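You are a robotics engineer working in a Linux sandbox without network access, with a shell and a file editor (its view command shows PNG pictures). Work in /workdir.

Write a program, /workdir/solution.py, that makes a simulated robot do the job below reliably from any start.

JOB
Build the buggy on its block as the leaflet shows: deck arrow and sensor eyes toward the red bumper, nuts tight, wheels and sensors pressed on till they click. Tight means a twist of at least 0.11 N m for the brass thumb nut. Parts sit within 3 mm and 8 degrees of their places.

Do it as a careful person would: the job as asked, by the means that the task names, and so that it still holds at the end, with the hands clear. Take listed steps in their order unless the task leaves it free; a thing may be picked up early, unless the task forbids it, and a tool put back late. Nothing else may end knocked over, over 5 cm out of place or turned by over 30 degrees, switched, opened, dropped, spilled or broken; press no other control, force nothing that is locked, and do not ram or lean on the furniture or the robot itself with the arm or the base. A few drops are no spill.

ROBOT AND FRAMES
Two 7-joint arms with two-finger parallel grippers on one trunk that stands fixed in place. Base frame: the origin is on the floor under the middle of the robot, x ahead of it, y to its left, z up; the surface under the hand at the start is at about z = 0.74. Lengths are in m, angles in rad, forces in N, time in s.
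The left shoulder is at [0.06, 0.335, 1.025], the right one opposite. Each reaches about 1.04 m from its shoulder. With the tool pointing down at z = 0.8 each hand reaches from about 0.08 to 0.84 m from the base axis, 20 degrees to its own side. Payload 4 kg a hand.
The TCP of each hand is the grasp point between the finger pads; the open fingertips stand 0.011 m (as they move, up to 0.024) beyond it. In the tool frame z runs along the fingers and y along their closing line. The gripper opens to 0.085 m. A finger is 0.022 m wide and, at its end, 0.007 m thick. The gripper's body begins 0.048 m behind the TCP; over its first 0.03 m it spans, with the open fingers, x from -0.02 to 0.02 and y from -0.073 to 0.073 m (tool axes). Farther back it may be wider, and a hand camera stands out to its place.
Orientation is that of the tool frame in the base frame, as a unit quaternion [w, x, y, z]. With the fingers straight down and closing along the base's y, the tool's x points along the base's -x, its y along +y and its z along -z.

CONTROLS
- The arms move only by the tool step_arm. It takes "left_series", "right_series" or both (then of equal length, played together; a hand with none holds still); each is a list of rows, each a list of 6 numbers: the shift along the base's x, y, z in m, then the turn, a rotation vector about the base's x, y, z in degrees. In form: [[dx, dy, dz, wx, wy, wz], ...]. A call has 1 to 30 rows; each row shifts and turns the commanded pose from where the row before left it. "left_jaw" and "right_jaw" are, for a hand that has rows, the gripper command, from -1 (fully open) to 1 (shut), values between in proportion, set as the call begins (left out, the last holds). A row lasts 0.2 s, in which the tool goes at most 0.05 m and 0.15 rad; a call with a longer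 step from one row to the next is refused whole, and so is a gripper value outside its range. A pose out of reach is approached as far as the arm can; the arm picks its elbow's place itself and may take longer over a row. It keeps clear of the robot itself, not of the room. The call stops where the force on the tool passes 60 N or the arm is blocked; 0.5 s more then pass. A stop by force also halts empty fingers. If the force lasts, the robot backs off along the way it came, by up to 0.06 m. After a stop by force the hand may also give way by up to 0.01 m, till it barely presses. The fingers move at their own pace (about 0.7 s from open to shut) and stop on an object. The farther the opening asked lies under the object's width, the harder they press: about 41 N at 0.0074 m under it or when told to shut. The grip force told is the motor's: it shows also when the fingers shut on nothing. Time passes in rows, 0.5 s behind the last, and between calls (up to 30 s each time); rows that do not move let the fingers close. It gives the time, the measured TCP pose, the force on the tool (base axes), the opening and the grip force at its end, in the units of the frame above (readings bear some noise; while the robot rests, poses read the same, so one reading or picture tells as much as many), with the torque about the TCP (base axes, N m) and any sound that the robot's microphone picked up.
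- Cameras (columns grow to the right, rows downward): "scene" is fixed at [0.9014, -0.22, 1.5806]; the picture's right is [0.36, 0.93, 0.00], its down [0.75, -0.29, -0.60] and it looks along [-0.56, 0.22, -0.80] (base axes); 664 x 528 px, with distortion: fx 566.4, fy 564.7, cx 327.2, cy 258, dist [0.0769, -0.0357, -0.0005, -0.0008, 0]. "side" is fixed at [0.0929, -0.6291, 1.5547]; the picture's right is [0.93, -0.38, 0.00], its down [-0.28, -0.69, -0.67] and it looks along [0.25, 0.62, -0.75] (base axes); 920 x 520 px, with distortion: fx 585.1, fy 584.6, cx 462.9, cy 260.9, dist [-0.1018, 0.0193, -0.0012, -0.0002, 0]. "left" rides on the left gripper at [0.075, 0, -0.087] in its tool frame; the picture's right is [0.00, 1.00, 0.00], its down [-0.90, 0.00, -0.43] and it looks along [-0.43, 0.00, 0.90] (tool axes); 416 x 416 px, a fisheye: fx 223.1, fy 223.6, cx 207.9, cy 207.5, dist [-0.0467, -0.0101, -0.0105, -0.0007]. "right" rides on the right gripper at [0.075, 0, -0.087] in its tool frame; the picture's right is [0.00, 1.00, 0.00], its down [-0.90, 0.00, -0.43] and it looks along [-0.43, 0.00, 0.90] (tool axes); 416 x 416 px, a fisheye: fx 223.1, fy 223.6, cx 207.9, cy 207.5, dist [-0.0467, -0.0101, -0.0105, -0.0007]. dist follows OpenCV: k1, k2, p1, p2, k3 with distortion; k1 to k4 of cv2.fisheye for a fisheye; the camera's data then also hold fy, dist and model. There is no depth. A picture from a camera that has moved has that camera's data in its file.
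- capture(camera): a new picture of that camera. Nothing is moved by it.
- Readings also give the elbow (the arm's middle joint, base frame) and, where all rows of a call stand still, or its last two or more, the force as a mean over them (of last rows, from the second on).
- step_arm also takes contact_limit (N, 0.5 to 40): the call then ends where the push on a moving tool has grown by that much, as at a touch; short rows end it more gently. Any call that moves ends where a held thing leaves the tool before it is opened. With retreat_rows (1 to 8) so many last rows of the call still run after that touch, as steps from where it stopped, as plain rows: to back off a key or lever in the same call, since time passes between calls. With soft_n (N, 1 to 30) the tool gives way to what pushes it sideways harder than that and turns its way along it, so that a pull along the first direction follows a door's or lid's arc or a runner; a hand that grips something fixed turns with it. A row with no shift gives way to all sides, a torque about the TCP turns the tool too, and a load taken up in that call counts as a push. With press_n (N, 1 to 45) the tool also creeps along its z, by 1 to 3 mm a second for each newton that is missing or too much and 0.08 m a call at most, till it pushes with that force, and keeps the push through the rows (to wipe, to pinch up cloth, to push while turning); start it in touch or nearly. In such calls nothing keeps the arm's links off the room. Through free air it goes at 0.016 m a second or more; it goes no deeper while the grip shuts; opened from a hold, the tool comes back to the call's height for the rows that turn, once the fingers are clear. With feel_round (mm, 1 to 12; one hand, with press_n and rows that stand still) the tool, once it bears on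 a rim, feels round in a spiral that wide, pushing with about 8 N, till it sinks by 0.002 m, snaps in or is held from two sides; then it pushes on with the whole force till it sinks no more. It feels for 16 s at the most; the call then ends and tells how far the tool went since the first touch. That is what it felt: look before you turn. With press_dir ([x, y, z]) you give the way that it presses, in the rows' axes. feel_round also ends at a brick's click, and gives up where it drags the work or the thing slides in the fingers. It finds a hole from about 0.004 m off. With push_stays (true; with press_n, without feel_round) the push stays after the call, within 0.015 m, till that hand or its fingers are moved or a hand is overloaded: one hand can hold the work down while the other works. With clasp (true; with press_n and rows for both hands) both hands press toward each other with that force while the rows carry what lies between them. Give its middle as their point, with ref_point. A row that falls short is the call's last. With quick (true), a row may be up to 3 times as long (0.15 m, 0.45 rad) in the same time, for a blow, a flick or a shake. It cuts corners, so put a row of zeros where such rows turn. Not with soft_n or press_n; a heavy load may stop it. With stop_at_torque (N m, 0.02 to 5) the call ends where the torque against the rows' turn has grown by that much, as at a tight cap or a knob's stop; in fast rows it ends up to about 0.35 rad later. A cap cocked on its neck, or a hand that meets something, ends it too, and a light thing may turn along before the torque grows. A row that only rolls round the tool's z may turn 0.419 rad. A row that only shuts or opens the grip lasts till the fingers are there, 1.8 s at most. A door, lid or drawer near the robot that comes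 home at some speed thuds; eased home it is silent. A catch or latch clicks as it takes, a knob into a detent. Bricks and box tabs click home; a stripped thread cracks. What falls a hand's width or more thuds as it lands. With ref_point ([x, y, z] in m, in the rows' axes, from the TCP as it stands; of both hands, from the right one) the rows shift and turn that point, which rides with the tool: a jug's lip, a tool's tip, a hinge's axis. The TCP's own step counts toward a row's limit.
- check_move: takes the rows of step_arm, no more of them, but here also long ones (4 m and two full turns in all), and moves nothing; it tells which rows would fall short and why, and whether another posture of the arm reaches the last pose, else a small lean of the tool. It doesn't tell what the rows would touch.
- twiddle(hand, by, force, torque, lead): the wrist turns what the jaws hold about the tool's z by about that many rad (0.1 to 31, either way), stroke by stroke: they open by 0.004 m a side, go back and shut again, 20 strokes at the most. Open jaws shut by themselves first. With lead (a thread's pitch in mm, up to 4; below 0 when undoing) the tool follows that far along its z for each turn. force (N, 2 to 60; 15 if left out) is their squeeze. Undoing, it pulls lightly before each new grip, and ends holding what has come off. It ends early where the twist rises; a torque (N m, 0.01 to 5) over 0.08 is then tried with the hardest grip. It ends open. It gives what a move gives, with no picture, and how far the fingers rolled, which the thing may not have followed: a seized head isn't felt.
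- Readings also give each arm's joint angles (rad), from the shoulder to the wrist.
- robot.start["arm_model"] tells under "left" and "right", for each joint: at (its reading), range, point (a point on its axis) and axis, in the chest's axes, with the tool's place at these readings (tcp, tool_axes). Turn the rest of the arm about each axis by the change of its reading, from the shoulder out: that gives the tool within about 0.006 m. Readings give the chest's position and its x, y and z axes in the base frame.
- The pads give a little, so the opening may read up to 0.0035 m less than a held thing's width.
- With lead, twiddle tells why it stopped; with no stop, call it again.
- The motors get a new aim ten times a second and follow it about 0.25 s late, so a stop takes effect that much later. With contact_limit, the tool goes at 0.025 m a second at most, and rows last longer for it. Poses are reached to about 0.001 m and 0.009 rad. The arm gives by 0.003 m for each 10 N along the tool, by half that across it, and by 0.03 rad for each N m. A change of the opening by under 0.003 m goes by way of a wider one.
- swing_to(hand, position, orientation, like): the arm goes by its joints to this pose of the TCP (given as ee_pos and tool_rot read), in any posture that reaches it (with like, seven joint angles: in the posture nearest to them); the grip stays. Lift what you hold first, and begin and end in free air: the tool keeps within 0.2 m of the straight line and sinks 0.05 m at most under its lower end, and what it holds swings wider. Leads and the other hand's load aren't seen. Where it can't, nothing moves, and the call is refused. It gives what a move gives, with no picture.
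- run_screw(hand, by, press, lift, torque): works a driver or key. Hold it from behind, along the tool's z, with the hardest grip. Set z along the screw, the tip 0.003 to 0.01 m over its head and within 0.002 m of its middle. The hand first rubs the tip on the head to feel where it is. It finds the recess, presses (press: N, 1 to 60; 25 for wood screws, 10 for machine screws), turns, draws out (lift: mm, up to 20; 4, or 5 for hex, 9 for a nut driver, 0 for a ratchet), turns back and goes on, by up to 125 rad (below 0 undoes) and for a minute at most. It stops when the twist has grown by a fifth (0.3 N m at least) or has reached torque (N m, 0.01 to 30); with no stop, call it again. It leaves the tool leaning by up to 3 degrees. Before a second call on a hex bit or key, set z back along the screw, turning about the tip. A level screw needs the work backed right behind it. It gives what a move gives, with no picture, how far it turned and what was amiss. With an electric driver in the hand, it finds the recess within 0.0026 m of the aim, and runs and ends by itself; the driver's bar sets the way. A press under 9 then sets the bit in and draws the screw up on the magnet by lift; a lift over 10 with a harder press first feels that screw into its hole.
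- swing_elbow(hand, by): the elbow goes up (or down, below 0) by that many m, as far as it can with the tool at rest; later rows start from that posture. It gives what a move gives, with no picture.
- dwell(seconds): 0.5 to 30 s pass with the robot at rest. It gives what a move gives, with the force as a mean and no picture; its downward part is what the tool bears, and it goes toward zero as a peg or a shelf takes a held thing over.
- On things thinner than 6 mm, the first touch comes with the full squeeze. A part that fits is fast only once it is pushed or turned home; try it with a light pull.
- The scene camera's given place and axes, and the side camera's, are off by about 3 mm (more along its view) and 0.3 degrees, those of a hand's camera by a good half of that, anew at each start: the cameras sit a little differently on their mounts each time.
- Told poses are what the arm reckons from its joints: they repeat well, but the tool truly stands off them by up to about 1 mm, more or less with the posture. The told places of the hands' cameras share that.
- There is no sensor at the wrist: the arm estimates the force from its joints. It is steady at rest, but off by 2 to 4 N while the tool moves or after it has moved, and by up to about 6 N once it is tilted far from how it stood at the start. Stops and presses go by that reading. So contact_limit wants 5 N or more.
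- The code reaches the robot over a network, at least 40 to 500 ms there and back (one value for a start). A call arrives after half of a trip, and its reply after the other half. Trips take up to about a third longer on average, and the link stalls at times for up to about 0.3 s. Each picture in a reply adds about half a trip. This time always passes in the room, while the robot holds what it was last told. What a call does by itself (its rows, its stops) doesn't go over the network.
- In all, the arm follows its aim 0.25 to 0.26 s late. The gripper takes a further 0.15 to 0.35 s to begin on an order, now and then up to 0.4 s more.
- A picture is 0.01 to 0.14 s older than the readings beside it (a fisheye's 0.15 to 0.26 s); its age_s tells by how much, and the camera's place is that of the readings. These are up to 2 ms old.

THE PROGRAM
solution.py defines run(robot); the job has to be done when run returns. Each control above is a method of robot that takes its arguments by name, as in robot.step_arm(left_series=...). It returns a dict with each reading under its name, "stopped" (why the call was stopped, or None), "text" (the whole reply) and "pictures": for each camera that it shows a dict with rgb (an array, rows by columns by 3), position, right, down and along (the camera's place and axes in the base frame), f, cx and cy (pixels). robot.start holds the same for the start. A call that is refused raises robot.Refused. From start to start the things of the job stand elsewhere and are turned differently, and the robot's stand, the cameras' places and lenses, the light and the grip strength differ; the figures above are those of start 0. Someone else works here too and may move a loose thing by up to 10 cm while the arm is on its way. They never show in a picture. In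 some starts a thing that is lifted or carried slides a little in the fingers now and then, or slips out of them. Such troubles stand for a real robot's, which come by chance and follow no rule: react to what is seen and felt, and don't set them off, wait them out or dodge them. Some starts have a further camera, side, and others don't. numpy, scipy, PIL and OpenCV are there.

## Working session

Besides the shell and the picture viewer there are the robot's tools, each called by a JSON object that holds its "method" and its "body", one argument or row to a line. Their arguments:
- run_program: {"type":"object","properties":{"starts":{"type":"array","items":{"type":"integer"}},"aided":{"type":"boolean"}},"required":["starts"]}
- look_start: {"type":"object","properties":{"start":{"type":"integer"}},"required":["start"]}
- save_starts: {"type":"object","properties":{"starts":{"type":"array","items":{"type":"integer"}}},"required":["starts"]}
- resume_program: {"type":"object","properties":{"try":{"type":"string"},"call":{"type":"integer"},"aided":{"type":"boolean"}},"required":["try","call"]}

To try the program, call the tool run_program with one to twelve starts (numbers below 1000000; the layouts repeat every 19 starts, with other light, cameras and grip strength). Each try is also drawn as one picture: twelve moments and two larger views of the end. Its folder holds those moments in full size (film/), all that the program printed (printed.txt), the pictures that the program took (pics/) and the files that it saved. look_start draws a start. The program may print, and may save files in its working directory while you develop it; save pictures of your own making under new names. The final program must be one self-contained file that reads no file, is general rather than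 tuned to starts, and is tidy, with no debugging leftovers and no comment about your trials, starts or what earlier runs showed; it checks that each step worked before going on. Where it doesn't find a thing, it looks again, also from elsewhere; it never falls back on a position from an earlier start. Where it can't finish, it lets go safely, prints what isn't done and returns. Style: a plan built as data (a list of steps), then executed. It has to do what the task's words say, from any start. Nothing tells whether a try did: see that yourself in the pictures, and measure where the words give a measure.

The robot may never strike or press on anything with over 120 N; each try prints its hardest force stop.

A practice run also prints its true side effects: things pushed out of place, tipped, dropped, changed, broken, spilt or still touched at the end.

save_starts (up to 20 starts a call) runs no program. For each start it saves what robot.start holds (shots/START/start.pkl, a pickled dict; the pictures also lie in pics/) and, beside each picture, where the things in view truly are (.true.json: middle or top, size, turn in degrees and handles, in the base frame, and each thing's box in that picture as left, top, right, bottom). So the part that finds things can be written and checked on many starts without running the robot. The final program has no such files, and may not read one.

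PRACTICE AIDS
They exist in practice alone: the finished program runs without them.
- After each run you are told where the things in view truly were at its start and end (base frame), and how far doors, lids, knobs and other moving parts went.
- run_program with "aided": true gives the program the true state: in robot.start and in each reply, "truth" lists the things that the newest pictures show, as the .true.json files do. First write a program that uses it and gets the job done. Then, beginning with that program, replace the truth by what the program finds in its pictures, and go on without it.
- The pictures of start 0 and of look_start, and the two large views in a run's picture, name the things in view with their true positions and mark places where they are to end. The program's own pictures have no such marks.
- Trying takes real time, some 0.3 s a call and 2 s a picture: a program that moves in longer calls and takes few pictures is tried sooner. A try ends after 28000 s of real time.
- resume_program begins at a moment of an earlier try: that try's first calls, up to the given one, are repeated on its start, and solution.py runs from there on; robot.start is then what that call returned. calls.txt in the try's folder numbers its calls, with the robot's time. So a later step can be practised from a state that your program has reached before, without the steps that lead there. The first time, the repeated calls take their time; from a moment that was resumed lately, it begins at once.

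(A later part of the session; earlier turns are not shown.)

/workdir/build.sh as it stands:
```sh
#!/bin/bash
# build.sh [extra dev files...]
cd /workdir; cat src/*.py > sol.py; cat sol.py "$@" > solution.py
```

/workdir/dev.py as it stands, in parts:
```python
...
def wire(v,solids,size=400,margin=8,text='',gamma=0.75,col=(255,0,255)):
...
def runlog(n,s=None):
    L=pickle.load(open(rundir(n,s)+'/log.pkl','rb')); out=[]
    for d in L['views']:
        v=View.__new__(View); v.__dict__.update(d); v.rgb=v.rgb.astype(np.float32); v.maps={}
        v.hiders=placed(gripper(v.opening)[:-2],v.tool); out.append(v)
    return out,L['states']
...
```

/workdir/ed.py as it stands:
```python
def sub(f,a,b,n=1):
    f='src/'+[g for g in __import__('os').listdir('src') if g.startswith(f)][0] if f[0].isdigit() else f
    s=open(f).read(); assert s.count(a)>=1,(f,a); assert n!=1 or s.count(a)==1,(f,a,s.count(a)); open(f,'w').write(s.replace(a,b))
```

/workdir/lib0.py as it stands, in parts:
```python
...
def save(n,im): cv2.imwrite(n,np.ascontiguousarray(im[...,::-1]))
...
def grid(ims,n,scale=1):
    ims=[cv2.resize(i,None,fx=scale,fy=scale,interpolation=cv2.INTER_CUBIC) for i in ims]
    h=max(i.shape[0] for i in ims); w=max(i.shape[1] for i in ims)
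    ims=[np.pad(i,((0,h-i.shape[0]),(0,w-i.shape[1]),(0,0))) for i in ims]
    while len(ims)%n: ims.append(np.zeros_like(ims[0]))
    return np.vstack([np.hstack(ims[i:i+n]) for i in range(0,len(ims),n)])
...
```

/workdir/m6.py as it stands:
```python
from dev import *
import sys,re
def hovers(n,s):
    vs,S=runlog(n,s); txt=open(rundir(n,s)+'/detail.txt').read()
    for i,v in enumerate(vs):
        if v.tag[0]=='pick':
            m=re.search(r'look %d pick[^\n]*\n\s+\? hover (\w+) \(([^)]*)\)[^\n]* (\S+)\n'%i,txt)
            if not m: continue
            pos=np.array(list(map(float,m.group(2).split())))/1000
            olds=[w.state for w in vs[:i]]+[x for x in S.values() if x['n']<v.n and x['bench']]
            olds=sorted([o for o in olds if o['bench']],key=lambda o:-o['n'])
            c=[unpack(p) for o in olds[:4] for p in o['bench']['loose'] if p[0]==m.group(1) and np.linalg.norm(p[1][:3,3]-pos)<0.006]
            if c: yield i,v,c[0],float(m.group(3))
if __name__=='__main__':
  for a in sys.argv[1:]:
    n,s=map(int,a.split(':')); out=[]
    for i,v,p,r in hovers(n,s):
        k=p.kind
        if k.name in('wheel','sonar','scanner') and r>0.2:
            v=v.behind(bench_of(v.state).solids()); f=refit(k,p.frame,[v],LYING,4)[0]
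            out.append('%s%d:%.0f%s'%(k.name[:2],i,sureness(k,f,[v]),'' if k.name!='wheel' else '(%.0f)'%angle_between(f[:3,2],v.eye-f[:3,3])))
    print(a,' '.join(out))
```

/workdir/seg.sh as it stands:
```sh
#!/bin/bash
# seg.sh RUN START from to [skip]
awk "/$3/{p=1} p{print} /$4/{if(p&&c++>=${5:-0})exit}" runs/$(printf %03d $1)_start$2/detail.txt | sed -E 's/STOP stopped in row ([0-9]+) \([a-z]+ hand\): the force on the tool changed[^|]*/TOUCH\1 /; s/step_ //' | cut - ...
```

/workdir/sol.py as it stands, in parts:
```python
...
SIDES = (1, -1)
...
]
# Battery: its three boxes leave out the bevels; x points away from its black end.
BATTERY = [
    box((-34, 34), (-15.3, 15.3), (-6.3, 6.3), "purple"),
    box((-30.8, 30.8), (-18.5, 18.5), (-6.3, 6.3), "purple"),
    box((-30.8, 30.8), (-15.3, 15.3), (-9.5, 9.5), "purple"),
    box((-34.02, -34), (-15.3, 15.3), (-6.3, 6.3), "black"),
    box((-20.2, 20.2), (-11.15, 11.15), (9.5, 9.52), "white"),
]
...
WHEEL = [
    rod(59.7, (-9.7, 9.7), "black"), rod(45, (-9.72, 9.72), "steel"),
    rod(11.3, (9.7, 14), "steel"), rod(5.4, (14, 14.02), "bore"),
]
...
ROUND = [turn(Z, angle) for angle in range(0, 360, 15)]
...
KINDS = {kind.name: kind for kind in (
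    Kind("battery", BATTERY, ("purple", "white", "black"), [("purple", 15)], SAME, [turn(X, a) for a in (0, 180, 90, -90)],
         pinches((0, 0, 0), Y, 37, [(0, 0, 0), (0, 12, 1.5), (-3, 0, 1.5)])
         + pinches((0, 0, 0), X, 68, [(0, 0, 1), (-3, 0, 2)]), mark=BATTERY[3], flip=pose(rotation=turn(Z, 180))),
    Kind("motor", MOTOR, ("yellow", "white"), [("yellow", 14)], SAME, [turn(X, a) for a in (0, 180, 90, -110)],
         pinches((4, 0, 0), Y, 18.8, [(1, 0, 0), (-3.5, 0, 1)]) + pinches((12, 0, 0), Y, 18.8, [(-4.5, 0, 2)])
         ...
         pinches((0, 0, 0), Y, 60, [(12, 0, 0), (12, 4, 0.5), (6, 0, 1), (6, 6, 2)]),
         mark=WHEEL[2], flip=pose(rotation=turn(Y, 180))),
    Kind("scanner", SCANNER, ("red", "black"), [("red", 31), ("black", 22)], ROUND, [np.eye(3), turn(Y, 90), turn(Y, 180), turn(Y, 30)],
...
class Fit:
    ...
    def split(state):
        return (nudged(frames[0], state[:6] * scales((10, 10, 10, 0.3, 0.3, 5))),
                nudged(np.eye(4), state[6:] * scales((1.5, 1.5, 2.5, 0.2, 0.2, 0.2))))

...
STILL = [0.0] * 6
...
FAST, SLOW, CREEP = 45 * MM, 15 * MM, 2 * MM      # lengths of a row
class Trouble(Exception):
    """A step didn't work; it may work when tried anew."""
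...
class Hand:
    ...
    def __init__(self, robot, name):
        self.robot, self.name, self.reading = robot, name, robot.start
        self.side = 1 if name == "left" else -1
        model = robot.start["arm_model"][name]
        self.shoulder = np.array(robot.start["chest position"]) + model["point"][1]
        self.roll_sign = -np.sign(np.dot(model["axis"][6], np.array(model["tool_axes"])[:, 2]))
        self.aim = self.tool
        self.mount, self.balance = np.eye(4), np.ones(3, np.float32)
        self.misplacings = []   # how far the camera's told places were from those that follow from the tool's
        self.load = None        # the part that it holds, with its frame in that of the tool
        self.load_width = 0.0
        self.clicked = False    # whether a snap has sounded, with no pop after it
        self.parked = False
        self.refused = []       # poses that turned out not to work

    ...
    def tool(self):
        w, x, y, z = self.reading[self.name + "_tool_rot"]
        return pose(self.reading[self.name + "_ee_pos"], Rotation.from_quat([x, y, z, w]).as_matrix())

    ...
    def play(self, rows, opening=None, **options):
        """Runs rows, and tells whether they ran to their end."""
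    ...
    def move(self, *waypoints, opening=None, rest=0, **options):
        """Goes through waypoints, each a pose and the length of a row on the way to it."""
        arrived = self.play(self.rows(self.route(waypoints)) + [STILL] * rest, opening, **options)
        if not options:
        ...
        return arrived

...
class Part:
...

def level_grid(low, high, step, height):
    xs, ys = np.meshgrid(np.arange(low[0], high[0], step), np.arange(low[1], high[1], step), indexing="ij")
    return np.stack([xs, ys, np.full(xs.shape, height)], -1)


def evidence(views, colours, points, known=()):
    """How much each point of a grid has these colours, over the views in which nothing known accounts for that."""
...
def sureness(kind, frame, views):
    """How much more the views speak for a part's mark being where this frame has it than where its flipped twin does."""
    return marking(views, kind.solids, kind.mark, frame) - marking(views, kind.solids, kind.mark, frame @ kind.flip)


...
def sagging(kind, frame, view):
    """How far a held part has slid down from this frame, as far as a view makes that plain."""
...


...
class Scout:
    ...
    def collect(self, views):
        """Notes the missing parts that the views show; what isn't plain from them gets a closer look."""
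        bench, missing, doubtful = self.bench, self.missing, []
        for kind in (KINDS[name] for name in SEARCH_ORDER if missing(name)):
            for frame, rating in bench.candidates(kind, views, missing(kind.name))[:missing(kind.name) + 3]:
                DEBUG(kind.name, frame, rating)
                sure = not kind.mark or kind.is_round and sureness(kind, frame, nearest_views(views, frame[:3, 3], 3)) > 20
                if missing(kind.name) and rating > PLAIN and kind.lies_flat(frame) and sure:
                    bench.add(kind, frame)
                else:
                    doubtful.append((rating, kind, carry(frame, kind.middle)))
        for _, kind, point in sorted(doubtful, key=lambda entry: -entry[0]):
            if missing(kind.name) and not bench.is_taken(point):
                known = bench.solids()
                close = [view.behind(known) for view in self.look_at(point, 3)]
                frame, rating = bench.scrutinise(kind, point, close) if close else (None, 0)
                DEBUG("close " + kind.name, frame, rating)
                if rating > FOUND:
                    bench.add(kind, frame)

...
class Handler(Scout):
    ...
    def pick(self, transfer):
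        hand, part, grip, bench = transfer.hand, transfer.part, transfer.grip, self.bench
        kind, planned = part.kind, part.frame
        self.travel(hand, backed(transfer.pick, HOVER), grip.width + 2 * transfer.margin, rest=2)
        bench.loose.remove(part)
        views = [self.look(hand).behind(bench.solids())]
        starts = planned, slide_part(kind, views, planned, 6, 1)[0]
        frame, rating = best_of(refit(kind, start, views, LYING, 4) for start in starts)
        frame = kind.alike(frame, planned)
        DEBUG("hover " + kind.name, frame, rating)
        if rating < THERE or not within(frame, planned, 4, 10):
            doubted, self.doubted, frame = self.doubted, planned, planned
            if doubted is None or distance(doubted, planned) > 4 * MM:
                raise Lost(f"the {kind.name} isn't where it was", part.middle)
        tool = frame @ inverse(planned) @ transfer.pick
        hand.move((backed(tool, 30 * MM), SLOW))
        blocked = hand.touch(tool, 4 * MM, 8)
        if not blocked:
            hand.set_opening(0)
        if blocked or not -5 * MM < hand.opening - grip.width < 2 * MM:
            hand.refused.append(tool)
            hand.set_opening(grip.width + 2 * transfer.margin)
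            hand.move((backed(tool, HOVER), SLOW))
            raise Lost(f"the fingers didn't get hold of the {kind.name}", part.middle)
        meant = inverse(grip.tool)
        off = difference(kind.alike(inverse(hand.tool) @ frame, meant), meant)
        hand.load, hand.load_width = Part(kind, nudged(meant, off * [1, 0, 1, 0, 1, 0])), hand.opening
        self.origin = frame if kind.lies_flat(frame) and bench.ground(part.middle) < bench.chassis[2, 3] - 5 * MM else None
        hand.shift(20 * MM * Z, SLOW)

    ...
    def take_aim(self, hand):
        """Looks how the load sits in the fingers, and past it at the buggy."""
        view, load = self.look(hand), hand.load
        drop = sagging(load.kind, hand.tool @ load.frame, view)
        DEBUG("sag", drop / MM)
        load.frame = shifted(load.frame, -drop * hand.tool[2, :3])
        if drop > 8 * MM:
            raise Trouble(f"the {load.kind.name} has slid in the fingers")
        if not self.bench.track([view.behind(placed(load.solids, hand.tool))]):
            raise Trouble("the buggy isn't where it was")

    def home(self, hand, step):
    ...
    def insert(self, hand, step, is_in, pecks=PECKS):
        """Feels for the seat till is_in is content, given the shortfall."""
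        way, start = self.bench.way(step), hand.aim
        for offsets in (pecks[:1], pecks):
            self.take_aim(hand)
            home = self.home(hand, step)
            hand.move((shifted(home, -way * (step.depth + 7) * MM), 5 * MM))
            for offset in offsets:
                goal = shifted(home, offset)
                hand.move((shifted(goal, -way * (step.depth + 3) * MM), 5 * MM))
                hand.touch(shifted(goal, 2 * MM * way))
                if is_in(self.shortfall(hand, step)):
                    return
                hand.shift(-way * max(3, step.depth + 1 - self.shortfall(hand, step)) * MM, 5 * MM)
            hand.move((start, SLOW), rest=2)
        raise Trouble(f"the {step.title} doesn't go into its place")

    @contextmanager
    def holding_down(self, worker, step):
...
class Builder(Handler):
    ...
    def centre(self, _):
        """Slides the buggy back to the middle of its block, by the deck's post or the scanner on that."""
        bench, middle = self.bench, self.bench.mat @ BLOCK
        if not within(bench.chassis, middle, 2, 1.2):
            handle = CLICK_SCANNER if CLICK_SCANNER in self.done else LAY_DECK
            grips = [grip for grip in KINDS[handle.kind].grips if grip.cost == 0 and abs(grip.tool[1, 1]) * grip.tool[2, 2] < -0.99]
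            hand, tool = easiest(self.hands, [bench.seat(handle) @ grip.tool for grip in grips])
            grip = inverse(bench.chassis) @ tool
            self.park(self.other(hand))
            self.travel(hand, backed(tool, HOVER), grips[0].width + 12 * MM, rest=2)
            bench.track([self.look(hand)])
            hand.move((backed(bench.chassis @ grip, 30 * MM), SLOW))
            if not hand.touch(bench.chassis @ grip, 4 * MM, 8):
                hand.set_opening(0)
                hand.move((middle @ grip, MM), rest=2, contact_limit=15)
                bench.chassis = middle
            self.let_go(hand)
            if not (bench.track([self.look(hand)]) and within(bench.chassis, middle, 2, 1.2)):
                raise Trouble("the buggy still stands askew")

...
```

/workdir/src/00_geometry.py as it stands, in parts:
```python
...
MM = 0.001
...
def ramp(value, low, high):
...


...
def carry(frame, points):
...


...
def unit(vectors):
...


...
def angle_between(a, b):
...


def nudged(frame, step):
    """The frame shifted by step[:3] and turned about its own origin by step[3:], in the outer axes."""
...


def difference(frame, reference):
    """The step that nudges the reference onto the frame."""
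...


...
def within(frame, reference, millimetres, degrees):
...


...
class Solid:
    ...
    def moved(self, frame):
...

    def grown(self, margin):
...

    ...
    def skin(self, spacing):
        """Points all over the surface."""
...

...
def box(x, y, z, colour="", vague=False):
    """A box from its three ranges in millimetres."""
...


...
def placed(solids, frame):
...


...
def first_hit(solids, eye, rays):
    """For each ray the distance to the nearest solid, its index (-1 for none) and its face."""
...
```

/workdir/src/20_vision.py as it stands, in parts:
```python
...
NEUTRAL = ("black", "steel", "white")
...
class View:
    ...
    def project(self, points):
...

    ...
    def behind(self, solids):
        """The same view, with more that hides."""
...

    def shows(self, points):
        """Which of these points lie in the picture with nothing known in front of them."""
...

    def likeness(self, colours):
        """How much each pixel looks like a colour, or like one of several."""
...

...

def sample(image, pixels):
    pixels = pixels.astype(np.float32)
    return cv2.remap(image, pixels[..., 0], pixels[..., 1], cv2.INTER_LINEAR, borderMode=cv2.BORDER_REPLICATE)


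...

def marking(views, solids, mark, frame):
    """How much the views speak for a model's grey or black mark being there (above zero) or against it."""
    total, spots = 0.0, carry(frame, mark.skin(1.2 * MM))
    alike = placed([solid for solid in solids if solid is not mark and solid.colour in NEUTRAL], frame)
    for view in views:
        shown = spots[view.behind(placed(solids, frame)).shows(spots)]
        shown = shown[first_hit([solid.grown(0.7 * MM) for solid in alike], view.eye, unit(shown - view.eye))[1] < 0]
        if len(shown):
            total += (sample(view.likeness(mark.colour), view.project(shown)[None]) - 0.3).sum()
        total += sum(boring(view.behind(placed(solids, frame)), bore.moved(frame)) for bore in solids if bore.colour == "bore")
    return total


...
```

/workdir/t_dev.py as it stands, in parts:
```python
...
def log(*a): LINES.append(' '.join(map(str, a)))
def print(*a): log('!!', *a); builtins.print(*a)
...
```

```bash
cd /workdir && python3 - <<'EOF'
from ed import sub
s=open('src/20_vision.py').read()
i=s.index('def marking(')
s=s[:i]+'''def marking(view, solids, mark, frame):
    """How much a view speaks for a model's mark being there (above zero) or against it."""
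    view, spots = view.behind(placed(solids, frame)), carry(frame, mark.skin(1.2 * MM))
    if mark.colour in ("bore", "white"):
        return (boring if mark.colour == "bore" else lettering)(view, mark.moved(frame))
    alike = [solid.grown(0.7 * MM) for solid in solids if solid is not mark and {solid.colour, mark.colour} <= set(NEUTRAL)]
    spots = spots[view.shows(spots)]
    spots = spots[first_hit(placed(alike, frame), view.eye, unit(spots - view.eye))[1] < 0]
    return (sample(view.likeness(mark.colour), view.project(spots)[None]) - 0.3).sum() if len(spots) else 0


def lightness(view, face, points):
    """The lightness at a grid of points on a flat solid, in mm from its middle; None if the view doesn't show them all."""
    points = carry(face.frame, points * MM + face.half * Z)
    return np.log(sample(view.rgb, view.project(points)).mean(2) + 6) if view.shows(points[::4, ::4].reshape(-1, 3)).all() else None


def boring(view, bore):
    """How much a view speaks for a bore about there, darker than all of its rim, or against it."""
    ring, middles = np.array([spin[:, 0] for spin in ROUND]), level_grid((-3, -3), (3.1, 3.1), 0.75, 0).reshape(-1, 1, 3)
    hole, rim = (lightness(view, bore, middles + ring * share * bore.half[0] / MM) for share in (0.3, 1.5))
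    if hole is None or rim is None:
        return 0
    slant = angle_between(bore.frame[:3, 2], view.eye - bore.frame[:3, 3])
    return 100 * np.clip((rim.min(1) - hole.mean(1)).max() - 0.2, -0.2, 0.3) * ramp(slant, 68, 56)


def lettering(view, label):
    """How much a view speaks for the longer of a label's two lines of print being the upper one, or against it."""
    points = level_grid((-19, -8), (19.1, 8.1), 0.5, 0)
    light = lightness(view, label, points)
    if light is None:
        return 0
    ink = np.maximum(np.percentile(light, 75) - light - 0.03, 1e-6)
    lower, upper = (np.cov(points[:, 0, 0], aweights=half.sum(1), ddof=0) ** 0.5 for half in (ink[:, :16], ink[:, 17:]))
    return 5 * (upper - lower)
'''
lg='''def level_grid(low, high, step, height):
    xs, ys = np.meshgrid(np.arange(low[0], high[0], step), np.arange(low[1], high[1], step), indexing="ij")
    return np.stack([xs, ys, np.full(xs.shape, height)], -1)


'''
s=s.replace('def sample(image',lg+'def sample(image'); open('src/20_vision.py','w').write(s)
sub('40',lg,'')
sub('40','''    return marking(views, kind.solids, kind.mark, frame) - marking(views, kind.solids, kind.mark, frame @ kind.flip)
''','''    return sum(marking(view, kind.solids, kind.mark, frame) - marking(view, kind.solids, kind.mark, frame @ kind.flip) for view in views)
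''')
sub('10','''# Battery: its three boxes leave out the bevels; x points away from its black end.''','''# Battery: its three boxes leave out the bevels; the label reads along x.''')
sub('10','''    box((-34.02, -34), (-15.3, 15.3), (-6.3, 6.3), "black"),
''','''    *[box((34 * a, 34.02 * a), (-15.3, 15.3), (-6.3, 6.3), "black") for a in SIDES],
''')
sub('10','mark=BATTERY[3]','mark=BATTERY[-1]')
sub('10','mark=WHEEL[2]','mark=WHEEL[-1]')
sub('60','''sure = not kind.mark or kind.is_round and sureness(''','''sure = not kind.mark or sureness(''')
sub('60','''        drop = sagging(load.kind, hand.tool @ load.frame, view)
''','''        drop = sagging(load.kind, hand.tool @ load.frame, view)
        hand.slid |= drop > 0
''')
sub('60','''            raise Trouble(f"the {load.kind.name} has slid in the fingers")
''','''            raise Trouble(f"the {load.kind.name} has slid in the fingers")
        if load.kind.is_round and load.kind.mark and not hand.slid and sureness(load.kind, hand.tool @ load.frame, [view]) < -15:
            raise Trouble(f"the {load.kind.name} is the wrong way round")
''')
sub('60','''            hand.move((start, SLOW), rest=2)
''','''            hand.move((start, SLOW), rest=2)
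            if hand.slid:
                break
''')
sub('60','''        hand.load, hand.load_width = Part(kind, nudged(meant, off * [1, 0, 1, 0, 1, 0])), hand.opening
''','''        hand.load, hand.load_width, hand.slid = Part(kind, nudged(meant, off * [1, 0, 1, 0, 1, 0])), hand.opening, False
''')
sub('30','''        self.clicked = False ''','''        self.slid = False       # whether the load has moved in the fingers
        self.clicked = False ''')
sub('60','''                hand.move((middle @ grip, MM), rest=2, contact_limit=15)
                bench.chassis = middle
''','''                for _ in range(4):
                    if not within(hand.tool, middle @ grip, 0.7, 0.5):
                        hand.move((nudged(hand.aim, difference(middle @ grip, hand.tool)), MM), rest=2, contact_limit=15)
                hand.aim, bench.chassis = hand.tool, middle
                hand.play([STILL] * 2)
''')
EOF
./build.sh; grep -n -A22 '^def box' src/00_geometry.py | head -40; grep -n -A6 -E '^def (difference|nudged|within)' src/00_geometry.py;  python3 m6.py 18:25 18:29 18:30 18:35 18:37 16:1 15:0 15:3 15:4 15:8 2>&1 | tail -20; W=200 ./seg.sh 18 28 'INJECT drop wheel' 'SKIP' | grep -E '\? (close )?wheel|!!|plan |DONE' | head -30
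```

```text
201:def box(x, y, z, colour="", vague=False):
202-    """A box from its three ranges in millimetres."""
203-    ranges = np.array([x, y, z], float) * MM
204-    return Solid(pose(ranges.mean(1)), np.abs(ranges[:, 1] - ranges[:, 0]) / 2, False, colour, vague)
205-
206-
207-def rod(diameter, span, colour="", at=(0, 0, 0), axis=Z, vague=False):
208-    """A cylinder that covers a span along an axis through a point, in millimetres."""
209-    middle = (np.array(at) + np.mean(span) * axis) * MM
210-    half = np.array([diameter, diameter, abs(span[1] - span[0])]) * MM / 2
211-    return Solid(pose(middle, swing(Z, axis)), half, True, colour, vague)
212-
213-
214-def placed(solids, frame):
215-    return [solid.moved(frame) for solid in solids]
216-
217-
218-def corners(solids):
219-    return np.vstack([solid.corners() for solid in solids])
220-
221-
222-def first_hit(solids, eye, rays):
223-    """For each ray the distance to the nearest solid, its index (-1 for none) and its face."""
86:def nudged(frame, step):
87-    """The frame shifted by step[:3] and turned about its own origin by step[3:], in the outer axes."""
88-    return pose(frame[:3, 3] + step[:3], Rotation.from_rotvec(step[3:]).as_matrix() @ frame[:3, :3])
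89-
90-
91:def difference(frame, reference):
92-    """The step that nudges the reference onto the frame."""
93-    return np.r_[frame[:3, 3] - reference[:3, 3], rotvec(frame[:3, :3] @ reference[:3, :3].T)]
94-
95-
96-def distance(a, b):
97-    return np.linalg.norm(a[:3, 3] - b[:3, 3])
--
100:def within(frame, reference, millimetres, degrees):
101-    off = difference(frame, reference)
102-    return np.linalg.norm(off[:3]) < millimetres * MM and np.degrees(np.linalg.norm(off[3:])) < degrees
103-
104-
105-def yaw_of(rotation):
106-    return np.degrees(np.arctan2(rotation[1, 0], rotation[0, 0]))
18:25 wh144:30(49) wh153:3(62) wh156:30(47) wh159:2(62) so164:10 sc186:675
18:29 wh152:30(47) wh158:30(47) sc161:628 wh162:0(77) wh168:3(118) so211:14 sc223:664
18:30 wh135:30(48) wh138:5(61) wh141:20(134) wh149:30(48) wh152:0(107) so173:0 sc177:650
18:35 so123:8 wh130:-3(118) wh142:30(47) wh145:0(62) wh150:19(133) wh153:-1(62) so158:4 sc161:651
18:37 wh111:30(48) wh114:-0(63) wh119:30(49) wh122:1(62) so133:13 sc138:677
16:1 wh57:-0(62) so58:27 sc61:536
15:0 wh92:30(49) wh95:3(62) wh99:30(48)
15:3 wh94:30(48) wh97:0(63)
15:4 wh104:3(119) wh112:30(47) wh118:0(78)
15:8 wh97:30(47) wh101:1(62) wh106:30(48)
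!! INJECT drop wheel 4 13 [ 565.2 -387.3  862.7]
!! front right wheel: the wheel slipped out of the fingers
    ? wheel (563.0 -382.0 778.1) yaw 99.3 tilt 90.0 0.57
    ? wheel (276.5 -488.6 770.1) yaw -117.8 tilt 90.0 0.27
    ? wheel (278.3 -443.3 770.1) yaw 73.5 tilt 90.0 0.20
    ? wheel (274.6 -326.3 770.1) yaw 69.5 tilt 90.0 0.20
    ? close wheel (562.8 -382.3 778.0) yaw 133.1 tilt 90.0 0.64
 plan wheel (562.8 -382.3 778.0) yaw 177.1 tilt 90.0 0.2s right cost 0.0 grip 0.0 m5 pick [ 562.8 -382.3  784.6] y177 l[0. 0.] place [ 468.7 -233.2  792.9] y179 l[ 0. -0.]
DONE front right wheel t1561 wall3521 TRUE d road wheel [ 469. -234.  786.] off [-0.3  1.3 -0.3] yaw -91.0 tilt 91
DONE rear left wheel t1575 wall3573 TRUE d road wheel [ 604. -231.  786.] off [  -0.9 -121.9   -0.3] yaw 90.0 tilt 92
 plan wheel (609.2 17.2 778.2) yaw -0.4 tilt 90.0 0.1s left cost 5.3 grip 0.0 m5 pick [609.2  17.2 784.8] y-0 l[-0. -0.] place [ 604.9 -105.8  792. ] y180 l[-30.   0.]
 plan wheel (609.3 112.6 778.2) yaw -0.3 tilt 90.0 1.1s left cost 4.9 grip 0.5 m5 pick [607.1 112.6 785.6] y180 l[ 0. 15.] place [ 607.1 -109.1  793.7] y-0 l[ -0. -15.]
 plan wheel (609.2 17.2 778.2) yaw -0.4 tilt 90.0 0.1s left cost 5.3 grip 0.0 m5 pick [609.2  17.2 784.8] y-0 l[-0. -0.] place [ 604.9 -105.8  792. ] y180 l[-30.   0.]
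 plan wheel (609.3 112.6 778.2) yaw -0.3 tilt 90.0 0.4s None
!! INJECT drop wheel 18 32 [619.9 -59.1 846.4]
!! rear left wheel: the wheel slipped out of the fingers
    ? wheel (619.6 -70.2 778.1) yaw 75.0 tilt 90.0 0.61
    ? wheel (470.2 -194.2 802.5) yaw -106.6 tilt 90.0 0.48
    ? close wheel (619.5 -70.5 778.1) yaw 93.1 tilt 90.0 0.61
 plan wheel (619.5 -70.5 778.1) yaw 109.1 tilt 90.0 12.4s None
 plan wheel (619.5 -70.5 778.1) yaw 109.1 tilt 90.0 1.4s None
 plan wheel (619.5 -70.5 778.1) yaw 109.1 tilt 90.0 3.4s None
 plan wheel (619.5 -70.5 778.1) yaw 109.1 tilt 90.0 11.1s None
 plan wheel (619.5 -70.5 778.1) yaw 109.1 tilt 90.0 1.3s None
 plan wheel (619.5 -70.5 778.1) yaw 109.1 tilt 90.0 3.2s None
 plan wheel (619.5 -70.5 778.1) yaw 109.1 tilt 90.0 16.3s None
 plan wheel (609.3 112.6 778.2) yaw -0.3 tilt 90.0 3.5s None
!! rear left wheel: no hand can bring a wheel to its place
 plan wheel (619.5 -70.5 778.1) yaw 109.1 tilt 90.0 12.4s None
 plan wheel (619.5 -70.5 778.1) yaw 109.1 tilt 90.0 1.4s None
```

```bash
cd /workdir && W=190 ./seg.sh 18 29 'STEP 24 ' 'SKIP' | grep -E '\? (close |hover )?wheel|!!|plan |DONE|sag|take_aim|limit=(6|12|22) .*TOUCH|heard|look.*pick' | grep -v 'None$' | awk '!/limit=/ || c++<14' | head -70
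```

```text
 plan wheel (545.4 40.4 757.0) yaw -90.0 tilt 0.1 1.6s left cost 8.8 grip 2.0 m5 pick [540.9  41.7 770.2] y-15 l[-12. -43.] place [546.2  51.  782.8] y96 l[-45.  12.]
 plan wheel (545.4 40.4 757.0) yaw -90.0 tilt 0.1 2.1s right cost 9.2 grip 2.0 m5 pick [540.9  41.7 770.2] y-15 l[-12. -43.] place [474.  146.2 782.8] y-174 l[-12. -45.]
  #963 look 171 pick<move_aside<<genexpr> [510.6  51.  801.9] y-15 l[-12. -43.]
    ? hover wheel (552.8 37.4 757.1) yaw -90.0 tilt 0.1 0.37
!! rear right wheel: the wheel isn't where it was
    ? wheel (546.4 40.3 758.1) yaw -89.5 tilt 0.0 0.67
 plan wheel (546.4 40.3 758.1) yaw -90.0 tilt 0.0 0.1s right cost 7.1 grip 2.0 m5 pick [541.9  41.5 771.3] y-15 l[-12. -43.] place [474.  146.2 782.8] y-174 l[-12. -45.]
  #980 look 176 pick<move_aside<<genexpr> [511.5  49.5 803.3] y-15 l[-12. -43.]
    ? hover wheel (550.3 38.7 758.1) yaw -90.0 tilt 0.0 0.41
 plan wheel (487.7 144.6 778.3) yaw -179.8 tilt 89.9 0.2s left cost 1.8 grip 0.0 m5 pick [489.4 144.6 784.7] y-180 l[-0. 15.] place [467.8 -59.8 792.6] y-1 l[ 15. -15.]
  #995 look 177 pick<fetch<click [501.8 144.1 828.9] y180 l[ 0. 15.]
    ? hover wheel (487.8 141.5 778.3) yaw -179.7 tilt 89.9 0.51
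!! INJECT drop wheel 4 32 [482.8 126.2 847.6]
!! rear right wheel: the wheel slipped out of the fingers
    ? wheel (445.2 141.8 762.4) yaw 90.6 tilt 180.0 0.57
    ? close wheel (444.7 141.5 761.7) yaw 87.9 tilt 179.0 0.67
 plan wheel (444.7 141.5 761.7) yaw -90.0 tilt 179.0 0.6s left cost 7.3 grip 1.0 m5 pick [437.1 137.1 770.7] y30 l[ 22. -38.] place [460.5 -60.4 795. ] y174 l[ 12. -45.]
  #1033 look 185 pick<fetch<click [409.5 123.  803.7] y30 l[ 22. -38.]
    ? hover wheel (446.0 142.5 761.7) yaw -90.0 tilt 179.0 0.41
  #1043 t2452 r n5 limit=6 -> [ 524.2 -193.7  827.3] w0.0 F[ 0.9  0.7 -0.2] TOUCH5 
  #1045 look 186 take_aim<insert<click [436.7 -59.4 806.9] y174 l[ 12. -45.]
    ? sag 3.75
  #1048 t2460 l n8 limit=6 -> [452.4 -60.  798.3] w59.2 F[-1.2  0.3 -1.5] TOUCH6 
  #1051 look 187 take_aim<insert<click [436.8 -60.  806.2] y174 l[ 12. -45.]
    ? sag 0.00
  #1054 t2469 l n8 limit=6 -> [453.  -60.6 798.6] w59.2 F[-3.9  0.3 -1.7] TOUCH6 
  #1057 t2472 l n8 limit=6 -> [453.4 -59.9 799.2] w59.2 F[-5.2 -1.4 -1.3] TOUCH6 
  #1060 t2476 l n8 limit=6 -> [453.7 -59.2 798.3] w59.2 F[-3.4  0.3 -1.5] TOUCH6 
  #1063 t2480 l n8 limit=6 -> [454.1 -61.6 797.8] w59.2 F[-6.   0.  -0.7] TOUCH6 
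  #1064 t2483 l n11 limit=12 -> [455.5 -61.6 798.3] w59.2 F[-6.7 -1.2  0.8] TOUCH10 
  #1068 t2491 l n8 limit=6 -> [460.2 -60.7 796.1] w59.2 F[-2.8  1.  -0.5] TOUCH8 
!! rear right wheel: the rear right wheel doesn't go into its place
DONE rear right wheel t2567 wall5839 TRUE d road wheel [ 467. -181.  786.] off [   0.5 -123.4   -0.4] yaw -91.0 tilt 92
    ? wheel (443.0 138.2 762.4) yaw 90.6 tilt 180.0 0.57
    ? wheel (275.5 -71.7 770.2) yaw 47.7 tilt 90.0 0.37
    ? wheel (276.7 48.8 770.2) yaw 100.8 tilt 90.0 0.23
    ? close wheel (443.4 138.2 761.8) yaw 88.7 tilt 179.7 0.66
 plan wheel (443.4 138.2 761.8) yaw -90.0 tilt 179.7 0.9s left cost 7.4 grip 1.0 m5 pick [443.3 129.3 770.7] y90 l[45. -0.] place [457.6 -59.9 795. ] y174 l[ 12. -45.]
  #1129 look 197 pick<fetch<click [443.8  96.7 802.8] y90 l[45. -0.]
    ? hover wheel (443.1 140.6 761.8) yaw -90.0 tilt 179.7 0.43
  #1139 t2643 r n5 limit=6 -> [ 520.2 -194.1  827.1] w0.0 F[-0.2 -1.5 -0.7] TOUCH5 
  #1141 look 198 take_aim<insert<click [434.3 -61.1 807.1] y174 l[ 12. -45.]
    ? sag 4.71
  #1144 t2651 l n8 limit=6 -> [449.7 -60.6 801.3] w60.5 F[-1.6  0.6  0.9] TOUCH6 
  #1147 look 199 take_aim<insert<click [434.5 -60.4 806.9] y174 l[ 12. -45.]
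    ? sag 0.00
  #1150 t2658 l n8 limit=6 -> [450.4 -60.2 800.7] w60.5 F[-1.6 -1.4 -0.4] TOUCH6 
  #1156 t2666 l n8 limit=6 -> [450.9 -59.4 800.7] w60.5 F[-3.2 -0.4 -0.1] TOUCH5 
  #1159 t2670 l n8 limit=6 -> [451.  -61.2 800.6] w60.5 F[-3.7  0.7 -0.5] TOUCH5 
  #1162 t2674 l n8 limit=6 -> [451.1 -60.6 799.3] w60.5 F[-2.1  0.  -0.3] TOUCH6 
!! rear right wheel: the rear right wheel doesn't go into its place
    ? wheel (444.5 133.7 762.4) yaw 90.7 tilt 180.0 0.57
    ? wheel (275.3 -75.0 770.2) yaw 48.4 tilt 90.0 0.34
    ? wheel (276.7 57.6 770.2) yaw 45.8 tilt 90.0 0.19
    ? close wheel (445.1 133.8 761.6) yaw 88.2 tilt 179.6 0.65
 plan wheel (445.1 133.8 761.6) yaw -90.0 tilt 179.6 0.8s left cost 7.6 grip 1.0 m5 pick [445.  125.  770.6] y90 l[45. -0.] place [459.2 -61.9 795. ] y175 l[ 12. -45.]
  #1213 look 207 pick<fetch<click [444.9  92.7 802.8] y90 l[45. -0.]
    ? hover wheel (444.8 137.9 761.6) yaw -90.0 tilt 179.6 0.40
!! rear right wheel: the wheel isn't where it was
!! SKIP rear right wheel
```

```bash
cd /workdir && cat > m9.py <<'EOF'
from dev import *
from m6 import hovers
import sys
ims=[]
for n,s,want in((18,29,(171,177,185,197,207)),(18,30,(152,))):
  for i,v,p,r in hovers(n,s):
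    if i in want: ims.append(wire(v,p.solids,400,25,'%d'%i))
for s,i in ((29,186),(29,198),(30,153),(29,163)):
    vs,S=runlog(18,s); v=vs[i]; ld=v.state['hands'][v.hand=='left']['load']
    if ld: ims.append(wire(v,placed(KINDS[ld[0]].solids,v.tool@ld[1]),400,25,'%d:%d'%(s,i)))
save('v/a.png',grid(ims,4))
EOF
python3 m9.py;  W=190 ./seg.sh 18 30 'STEP 24 ' 'STEP 25' | grep -E '\? (close |hover )?wheel|!!|plan |DONE|sag|take_aim|heard|look.*pick|check:' | grep -v 'None$' | head -40
```

```text
 plan wheel (552.1 82.5 761.3) yaw -90.0 tilt 179.4 0.8s left cost 7.4 grip 1.0 m5 pick [545.9  88.9 770.2] y-45 l[-32. -32.] place [361.6 -64.4 794.1] y166 l[ 22. -47.]
  #870 look 152 pick<fetch<click [523.6 112.3 802.1] y-45 l[-32. -32.]
    ? hover wheel (553.2 81.5 761.3) yaw -90.0 tilt 179.4 0.30
  #875 check: left hand would fall short: row 21 (row 21: the arm would meet the robot's body; short by 0.012 m and 0.157 rad; another posture of the arm reaches the last pose)
!! rear right wheel: the left arm can't get there
    ? wheel (551.8 81.5 762.3) yaw 90.7 tilt 180.0 0.53
    ? close wheel (552.4 81.6 761.3) yaw 87.5 tilt 179.3 0.63
 plan wheel (552.4 81.6 761.3) yaw -90.0 tilt 179.3 0.7s left cost 8.3 grip 2.0 m5 pick [550.2  77.7 774.6] y-120 l[ 38. -22.] place [359.1 -59.5 791. ] y-1 l[ -1. -45.]
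  #906 check: left hand would fall short: row 23, 24, 25, 26, 27, 28, 29 (row 23: joint 7 at its end (1 is at the shoulder); short by 0.001 m and 0.07 rad; another posture of the arm reaches
 plan wheel (552.4 81.6 761.3) yaw -90.0 tilt 179.3 0.6s left cost 9.0 grip 1.0 m5 pick [556.9  89.4 770.1] y60 l[-40.  23.] place [363.3 -59.6 795.3] y-1 l[ -1. -45.]
  #908 check: left hand would fall short: row 27, 28, 29 (row 27: the arm would meet the robot's body; short by 0.03 m and 0.227 rad; another posture of the arm reaches the last pose)
 plan wheel (552.4 81.6 761.3) yaw -90.0 tilt 179.3 0.8s left cost 9.9 grip 1.0 m5 pick [556.9  89.4 770.1] y60 l[-40.  23.] place [363.2 -64.1 794.1] y-14 l[ 22. -47.]
  #910 check: left hand would fall short: row 26, 28, 29 (row 26: the arm would meet the robot's body; short by 0.018 m and 0.157 rad; another posture of the arm reaches the last pose)
 plan wheel (552.4 81.6 761.3) yaw -90.0 tilt 179.3 0.8s left cost 10.5 grip 1.0 m5 pick [546.2  88.  770.2] y-45 l[-32. -32.] place [363.3 -59.6 795.3] y179 l[ -1. -45.]
  #915 look 160 pick<fetch<click [523.2 111.8 802.2] y-45 l[-32. -31.]
    ? hover wheel (553.0 81.1 761.3) yaw -90.0 tilt 179.3 0.29
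  #928 look 161 take_aim<insert<click [338.7 -59.4 807.1] y178 l[ -1. -45.]
    ? sag 4.30
  #936 look 162 take_aim<insert<click [339.2 -58.8 807.3] y179 l[ -1. -45.]
    ? sag 0.00
!! rear right wheel: the rear right wheel doesn't go into its place
DONE rear right wheel t2370 wall5513 TRUE d road wheel [ 368. -180.  786.] off [   1.4 -123.5   -0.4] yaw -90.0 tilt 92
  #1001 check: left hand would fall short: row 8, 9, 10, 11, 12, 13, 14, 15, 16, 17, 18, 19 (row 8: joint 6, 7 at its end (1 is at the shoulder); short by 0.002 m and 0.07 rad; another postu
    ? wheel (551.8 84.2 762.3) yaw 85.6 tilt 180.0 0.59
    ? wheel (504.0 -144.9 791.1) yaw 90.0 tilt 180.0 0.29
  #1002 check: left hand would fall short: row 8, 9, 10, 11, 12, 13, 14, 15, 16, 17, 18, 19 (row 8: joint 7 at its end (1 is at the shoulder); short by 0.001 m and 0.105 rad; another posture
    ? close wheel (551.5 84.6 761.5) yaw 93.1 tilt 177.1 0.65
 plan wheel (551.5 84.6 761.5) yaw -90.0 tilt 177.1 0.2s left cost 9.7 grip 1.0 m5 pick [545.6  90.9 770.7] y-44 l[-31. -29.] place [357.7 -56.5 795.3] y-180 l[  0. -45.]
  #1013 look 170 pick<fetch<click [525.2 112.3 803.8] y-44 l[-31. -29.]
    ? hover wheel (551.7 83.9 761.5) yaw -90.0 tilt 177.1 0.34
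  #1026 look 171 take_aim<insert<click [334.4 -57.  806.5] y180 l[  0. -45.]
    ? sag 0.00
  #1030 t2435 l n5 limit=12 -> [360.  -57.3 795.1] w59.5 F[-7.3  3.4 -1. ]  heard: snap
DONE rear right wheel t2446 wall5731 TRUE d road wheel [369. -57. 786.] off [ 2.3 -0.5 -0.4] yaw -88.0 tilt 92
```

View /workdir/v/a.png

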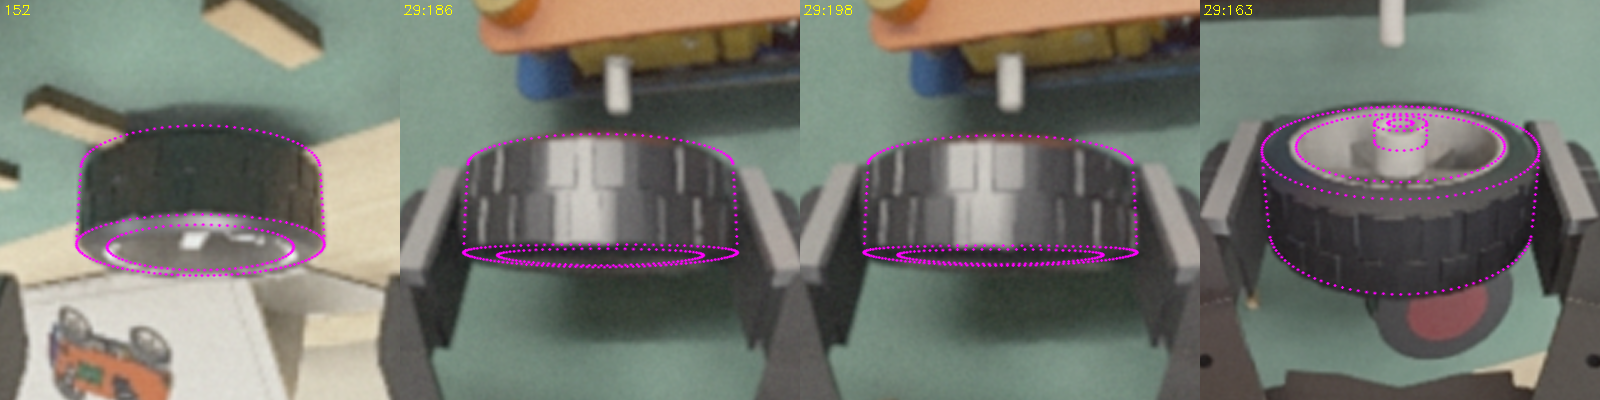

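```bash
cd /workdir && W=160 ./seg.sh 18 28 'STEP 18 ' 'DONE rear right nut' | grep -E '\? (close |hover )?nut|!!|plan |DONE|sag|take_aim|TOUCH|inserted|jaw=1.0' | grep -v 'None$' | head -24; echo;  W=160 ./seg.sh 18 28 'STEP 27 ' 'DONE scanner' | grep -E '\? (close |hover )?scan|!!|plan |DONE|sag|STOP|TOUCH|inserted|jaw=1.0|heard' | grep -v 'None$' | head -30; echo; W=160 ./seg.sh 18 37 'STEP 1 ' 'DONE front right motor' | grep -E '\? (close |hover )?(bat|mot)|!!|DONE|STOP|heard' | head -20
```

```text
 plan nut (315.3 -506.2 745.3) yaw -90.1 tilt 0.0 1.8s right cost 8.3 grip 0.0 m5 pick [ 315.3 -506.2  766.5] y-165 l[ 0. -0.] place [502.2 -80.9 828.5] y-152 l
    ? hover nut (315.7 -506.3 745.3) yaw -90.1 tilt 0.0 0.67
  #582 t1183 r n1 jaw=1.0 -> [ 315.4 -506.4  766. ] w14.5 F[-1.   0.2 -0.3]  
  #586 look 119 take_aim<insert<screw_on [502.2 -80.5 858.5] y-152 l[ 0. -0.]
    ? sag 0.00
  #589 t1194 r n5 limit=6 -> [501.9 -81.3 829.2] w14.5 F[-0.8 -1.   1.2] TOUCH5 
  #592 look 120 take_aim<insert<screw_on [502.4 -80.9 859.1] y-152 l[ 0. -0.]
    ? sag 0.00
  #595 t1202 r n5 limit=6 -> [501.9 -81.  829.3] w14.5 F[-0.3  0.3  0. ] TOUCH5 
!! rear right nut: the rear right nut doesn't go into its place
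    ? nut (315.5 -505.4 745.3) yaw -90.0 tilt 0.0 0.72
 plan nut (315.5 -505.4 745.3) yaw -90.1 tilt 0.0 1.9s right cost 10.2 grip 0.0 m5 pick [ 315.5 -505.4  766.5] y-165 l[ 0. -0.] place [503.4 -79.9 828.5] y-152 
    ? hover nut (314.9 -505.7 745.3) yaw -90.1 tilt 0.0 0.69
  #622 t1251 r n1 jaw=1.0 -> [ 314.9 -506.   766.1] w14.5 F[-1.1 -0.1 -0.2]  
  #626 look 126 take_aim<insert<screw_on [503.7 -80.1 858.6] y-152 l[ 0. -0.]
    ? sag 0.00
  #629 t1261 r n5 limit=6 -> [502.2 -80.2 831.5] w14.5 F[-0.1  1.4  0.1] TOUCH5 
 inserted [-0.2  0.4  3.4] mm [-0.1  0.1  0. ] deg
DONE rear right nut t1343 wall2880 TRUE ss thumb nut [503. -82. 806.] off [ 0.1 -0.2 -1.3] yaw -145.0 tilt 0

 plan scanner (356.1 32.4 757.3) yaw -90.1 tilt 0.0 0.1s right cost 0.1 grip 0.0 m5 pick [356.1  32.4 781.8] y180 l[ 0. -0.] place [ 534.8 -151.5  852.8] y-165 
    ? hover scanner (357.0 32.0 757.3) yaw -90.1 tilt 0.0 0.69
  #900 t1931 r n1 jaw=1.0 -> [357.1  31.4 781.4] w44.1 F[-0.4 -0.5 -0.3]  
!! INJECT drop scanner 2 12 [356.6  31.9 852.2]
  #906 t1937 r n1 jaw=1.0 -> [356.8  31.7 867. ] w0.0 F[-0.1 -0.5 -0.6]  
!! scanner: the scanner slipped out of the fingers
    ? scanner (356.5 32.2 757.3) yaw -89.0 tilt 0.0 0.56
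    ? close scanner (356.3 32.2 757.2) yaw -88.8 tilt 0.0 0.58
 plan scanner (356.3 32.2 757.2) yaw -90.1 tilt 0.0 0.1s right cost 0.1 grip 0.0 m5 pick [356.3  32.2 781.7] y165 l[0. 0.] place [ 535.9 -151.   852.8] y-165 l[
    ? hover scanner (356.5 32.2 757.2) yaw -90.1 tilt 0.0 0.68
  #936 t2001 r n1 jaw=1.0 -> [355.8  32.2 781.9] w42.9 F[ 0.3 -0.2  1.1]  
  #939 t2004 r n12  -> [ 494.  -109.8  900.4] w0.0 F[ 0.1 -1.  -0.1] STOP stopped in row 9 (right hand): the held thing left the tool; the commanded pose is now
!! scanner: the scanner slipped out of the fingers
    ? scanner (428.6 -77.1 776.5) yaw 91.2 tilt 180.0 0.37
    ? close scanner (428.8 -77.4 775.1) yaw 93.5 tilt 178.5 0.54
 plan scanner (428.8 -77.4 775.1) yaw -90.1 tilt 178.5 0.2s right cost 5.2 grip 0.0 m5 pick [418.9 -74.7 775.2] y-15 l[-13. -44.] place [492.8  32.3 780.2] y156
    ? hover scanner (430.7 -78.2 775.1) yaw -90.1 tilt 178.5 0.31
  #968 t2070 r n1 jaw=1.0 -> [420.9 -75.2 775.5] w42.9 F[ 1.6 -0.2  1. ]  
 plan scanner (493.4 28.8 770.3) yaw 149.9 tilt 90.2 0.4s right cost 7.0 grip 0.0 m5 pick [508.4  20.2 782.8] y-30 l[15. 26.] place [ 525.  -144.6  845.5] y-30 
    ? hover scanner (494.6 28.5 770.3) yaw 149.9 tilt 90.2 0.44
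  #984 t2100 r n1 jaw=1.0 -> [510.8  19.4 782.8] w44.1 F[-0.6  1.6  0.3]  
    ? sag 0.00
  #991 t2112 r n8 limit=6 -> [ 524.1 -146.   845.5] w44.1 F[ 1.7 -0.1  4.4] TOUCH8 
 inserted [ 0.3 -0.4 -1.3] mm [-0.5 -0.3 -0. ] deg
    ? in place? scanner [ 4.8 -2.3 -2.4] mm [-0.3 -0.8 -0. ] deg 0.48
    ? in place? scanner [ 0.4 -0.3 -2.4] mm [ 0.4 -0.4 -0. ] deg 0.46
DONE scanner t2132 wall5919 

    ? hover battery (373.1 297.5 754.0) yaw 152.2 tilt 7.4 0.72
  #147 t305 l n8  -> [536.2 355.2 791.6] w0.0 F[ 0.6  0.5 -0.5] STOP stopped in row 8 (left hand): the held thing left the tool; the commanded pose is now the  
!! battery: the battery slipped out of the fingers
    ? battery (529.2 351.6 749.9) yaw -20.2 tilt 0.0 0.67
    ? close battery (529.3 351.5 749.8) yaw 159.7 tilt 0.0 0.73
    ? hover battery (529.2 351.6 749.9) yaw 159.8 tilt 0.0 0.75
    ? in place? battery [-0.2  0.   0.3] mm [-0.   0.3  0.1] deg 0.84
DONE battery t398 wall854 TRUE rive battery [485. -70. 784.] off [-0.2  0.3 -0.9] yaw 90.0 tilt 0
    ? hover motor (471.5 109.6 759.4) yaw -89.7 tilt 0.0 0.80
DONE front left motor t429 wall913 TRUE w gear motor [ 533. -110.  786.] off [ 7.6  0.3 -0.4] yaw 90.0 tilt 90
    ? hover motor (418.8 109.1 759.4) yaw -89.6 tilt 180.0 0.00
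!! front right motor: the motor isn't where it was
    ? motor (368.4 118.4 759.4) yaw -73.6 tilt 180.0 0.80
    ? hover motor (368.0 118.5 759.4) yaw -73.3 tilt 180.0 0.85
DONE front right motor t485 wall1004 TRUE w gear motor [ 438. -110.  786.] off [-6.6 -0.  -0.4] yaw 90.0 tilt 90
```

```bash
cd /workdir && grep -h -E 'in place\?' runs/018_start*/detail.txt | sed -E 's/^ *\? in place\? (front |rear )?(left |right )?//; s/[][]//g; s/ mm//; s/ deg//' | python3 -c "
import sys,numpy as np,collections
D=collections.defaultdict(list)
for l in sys.stdin:
    w=l.split(); D[w[0]].append(list(map(float,w[1:8])))
for k,v in D.items():
    v=np.array(v); ok=v[:,6]>0.27; d=np.linalg.norm(v[ok,:3],axis=1)
    print(k,len(v),'low',(~ok).sum(),'rating',np.percentile(v[:,6],[0,10,50]).round(2),'mean',v[ok,:3].mean(0).round(1),'dist',np.percentile(d,[50,90,100]).round(1),'ang',np.percentile(np.linalg.norm(v[ok,3:6],axis=1),[50,100]).round(1))
"; grep -h -c 'rose to the torque' runs/018_start*/detail.txt | tr '\n' ' '; grep -h 'twidd' runs/018_start36/detail.txt | cut -c1-420 | head -3; grep -h -E '^ inserted' runs/018_start36/detail.txt | tail -6; grep -h -o -E 'heard:.*' runs/018_start*/detail.txt | sort | uniq -c
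```

```text
battery 16 low 0 rating [0.61 0.68 0.77] mean [0.2 0.1 0.2] dist [0.7 1.  1. ] ang [0.7 2.4]
motor 64 low 0 rating [0.7  0.8  0.85] mean [0.1 0.2 0.2] dist [0.5 1.  1.2] ang [1.  2.2]
spacer 64 low 0 rating [0.31 0.55 0.78] mean [-0.  -0.1 -0.2] dist [0.5 0.9 1.1] ang [0.4 1.3]
deck 8 low 0 rating [0.78 0.78 0.82] mean [-0.1 -0.  -1.4] dist [1.5 1.7 1.7] ang [0.2 0.4]
nut 100 low 4 rating [0.   0.38 0.49] mean [-0.1 -0.5 -0.6] dist [1.1 1.8 2. ] ang [0.1 0.6]
wheel 61 low 1 rating [0.25 0.46 0.56] mean [-0.3  0.1 -0.8] dist [1.3 1.6 2. ] ang [2.3 4.1]
sonar 16 low 0 rating [0.34 0.36 0.4 ] mean [ 0.   0.1 -0.2] dist [0.5 1.3 2.9] ang [0.8 1.3]
scanner 18 low 0 rating [0.32 0.38 0.43] mean [ 0.4 -0.1 -2.1] dist [2.2 2.7 5.8] ang [0.4 1. ]
4 4 4 4 4 4 4 4   #362 t655 twidd r n0 by=15 force=15 torque=0.18 lead=0.7 -> [ 472.4 -157.4  828.4] w22.4 F[0.2 0.4 0.9] STOP the twist at the wrist rose to the torque asked for fingers rolled: 4.765 | strokes: 4
  #400 t793 twidd r n0 by=15 force=15 torque=0.18 lead=0.7 -> [ 400.8 -156.8  827.9] w22.4 F[-0.7  0.9  0.8] STOP the twist at the wrist rose to the torque asked for fingers rolled: 4.939 | strokes: 5
  #438 t945 twidd r n0 by=15 force=15 torque=0.18 lead=0.7 -> [474.6  15.7 826.9] w22.4 F[-0.2  0.3  1.8] STOP the twist at the wrist rose to the torque asked for fingers rolled: 5.288 | strokes: 4
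 inserted [ 0.9 -0.7  0.6] mm [-0.  -0.4 -0.4] deg
 inserted [-1.1 -0.2  0.2] mm [0.  0.2 0.2] deg
 inserted [-0.6  1.1 -0.1] mm [ 0.  -0.2  0.1] deg
 inserted [-0.5  0.2  0.1] mm [ 0.   0.1 -0.2] deg
 inserted [0.2 0.5 0.8] mm [-0.1  0.2  0.2] deg
 inserted [-0.6  0.  -3. ] mm [-0.1 -0.2  0. ] deg
     46 heard: snap
      7 heard: thud
```

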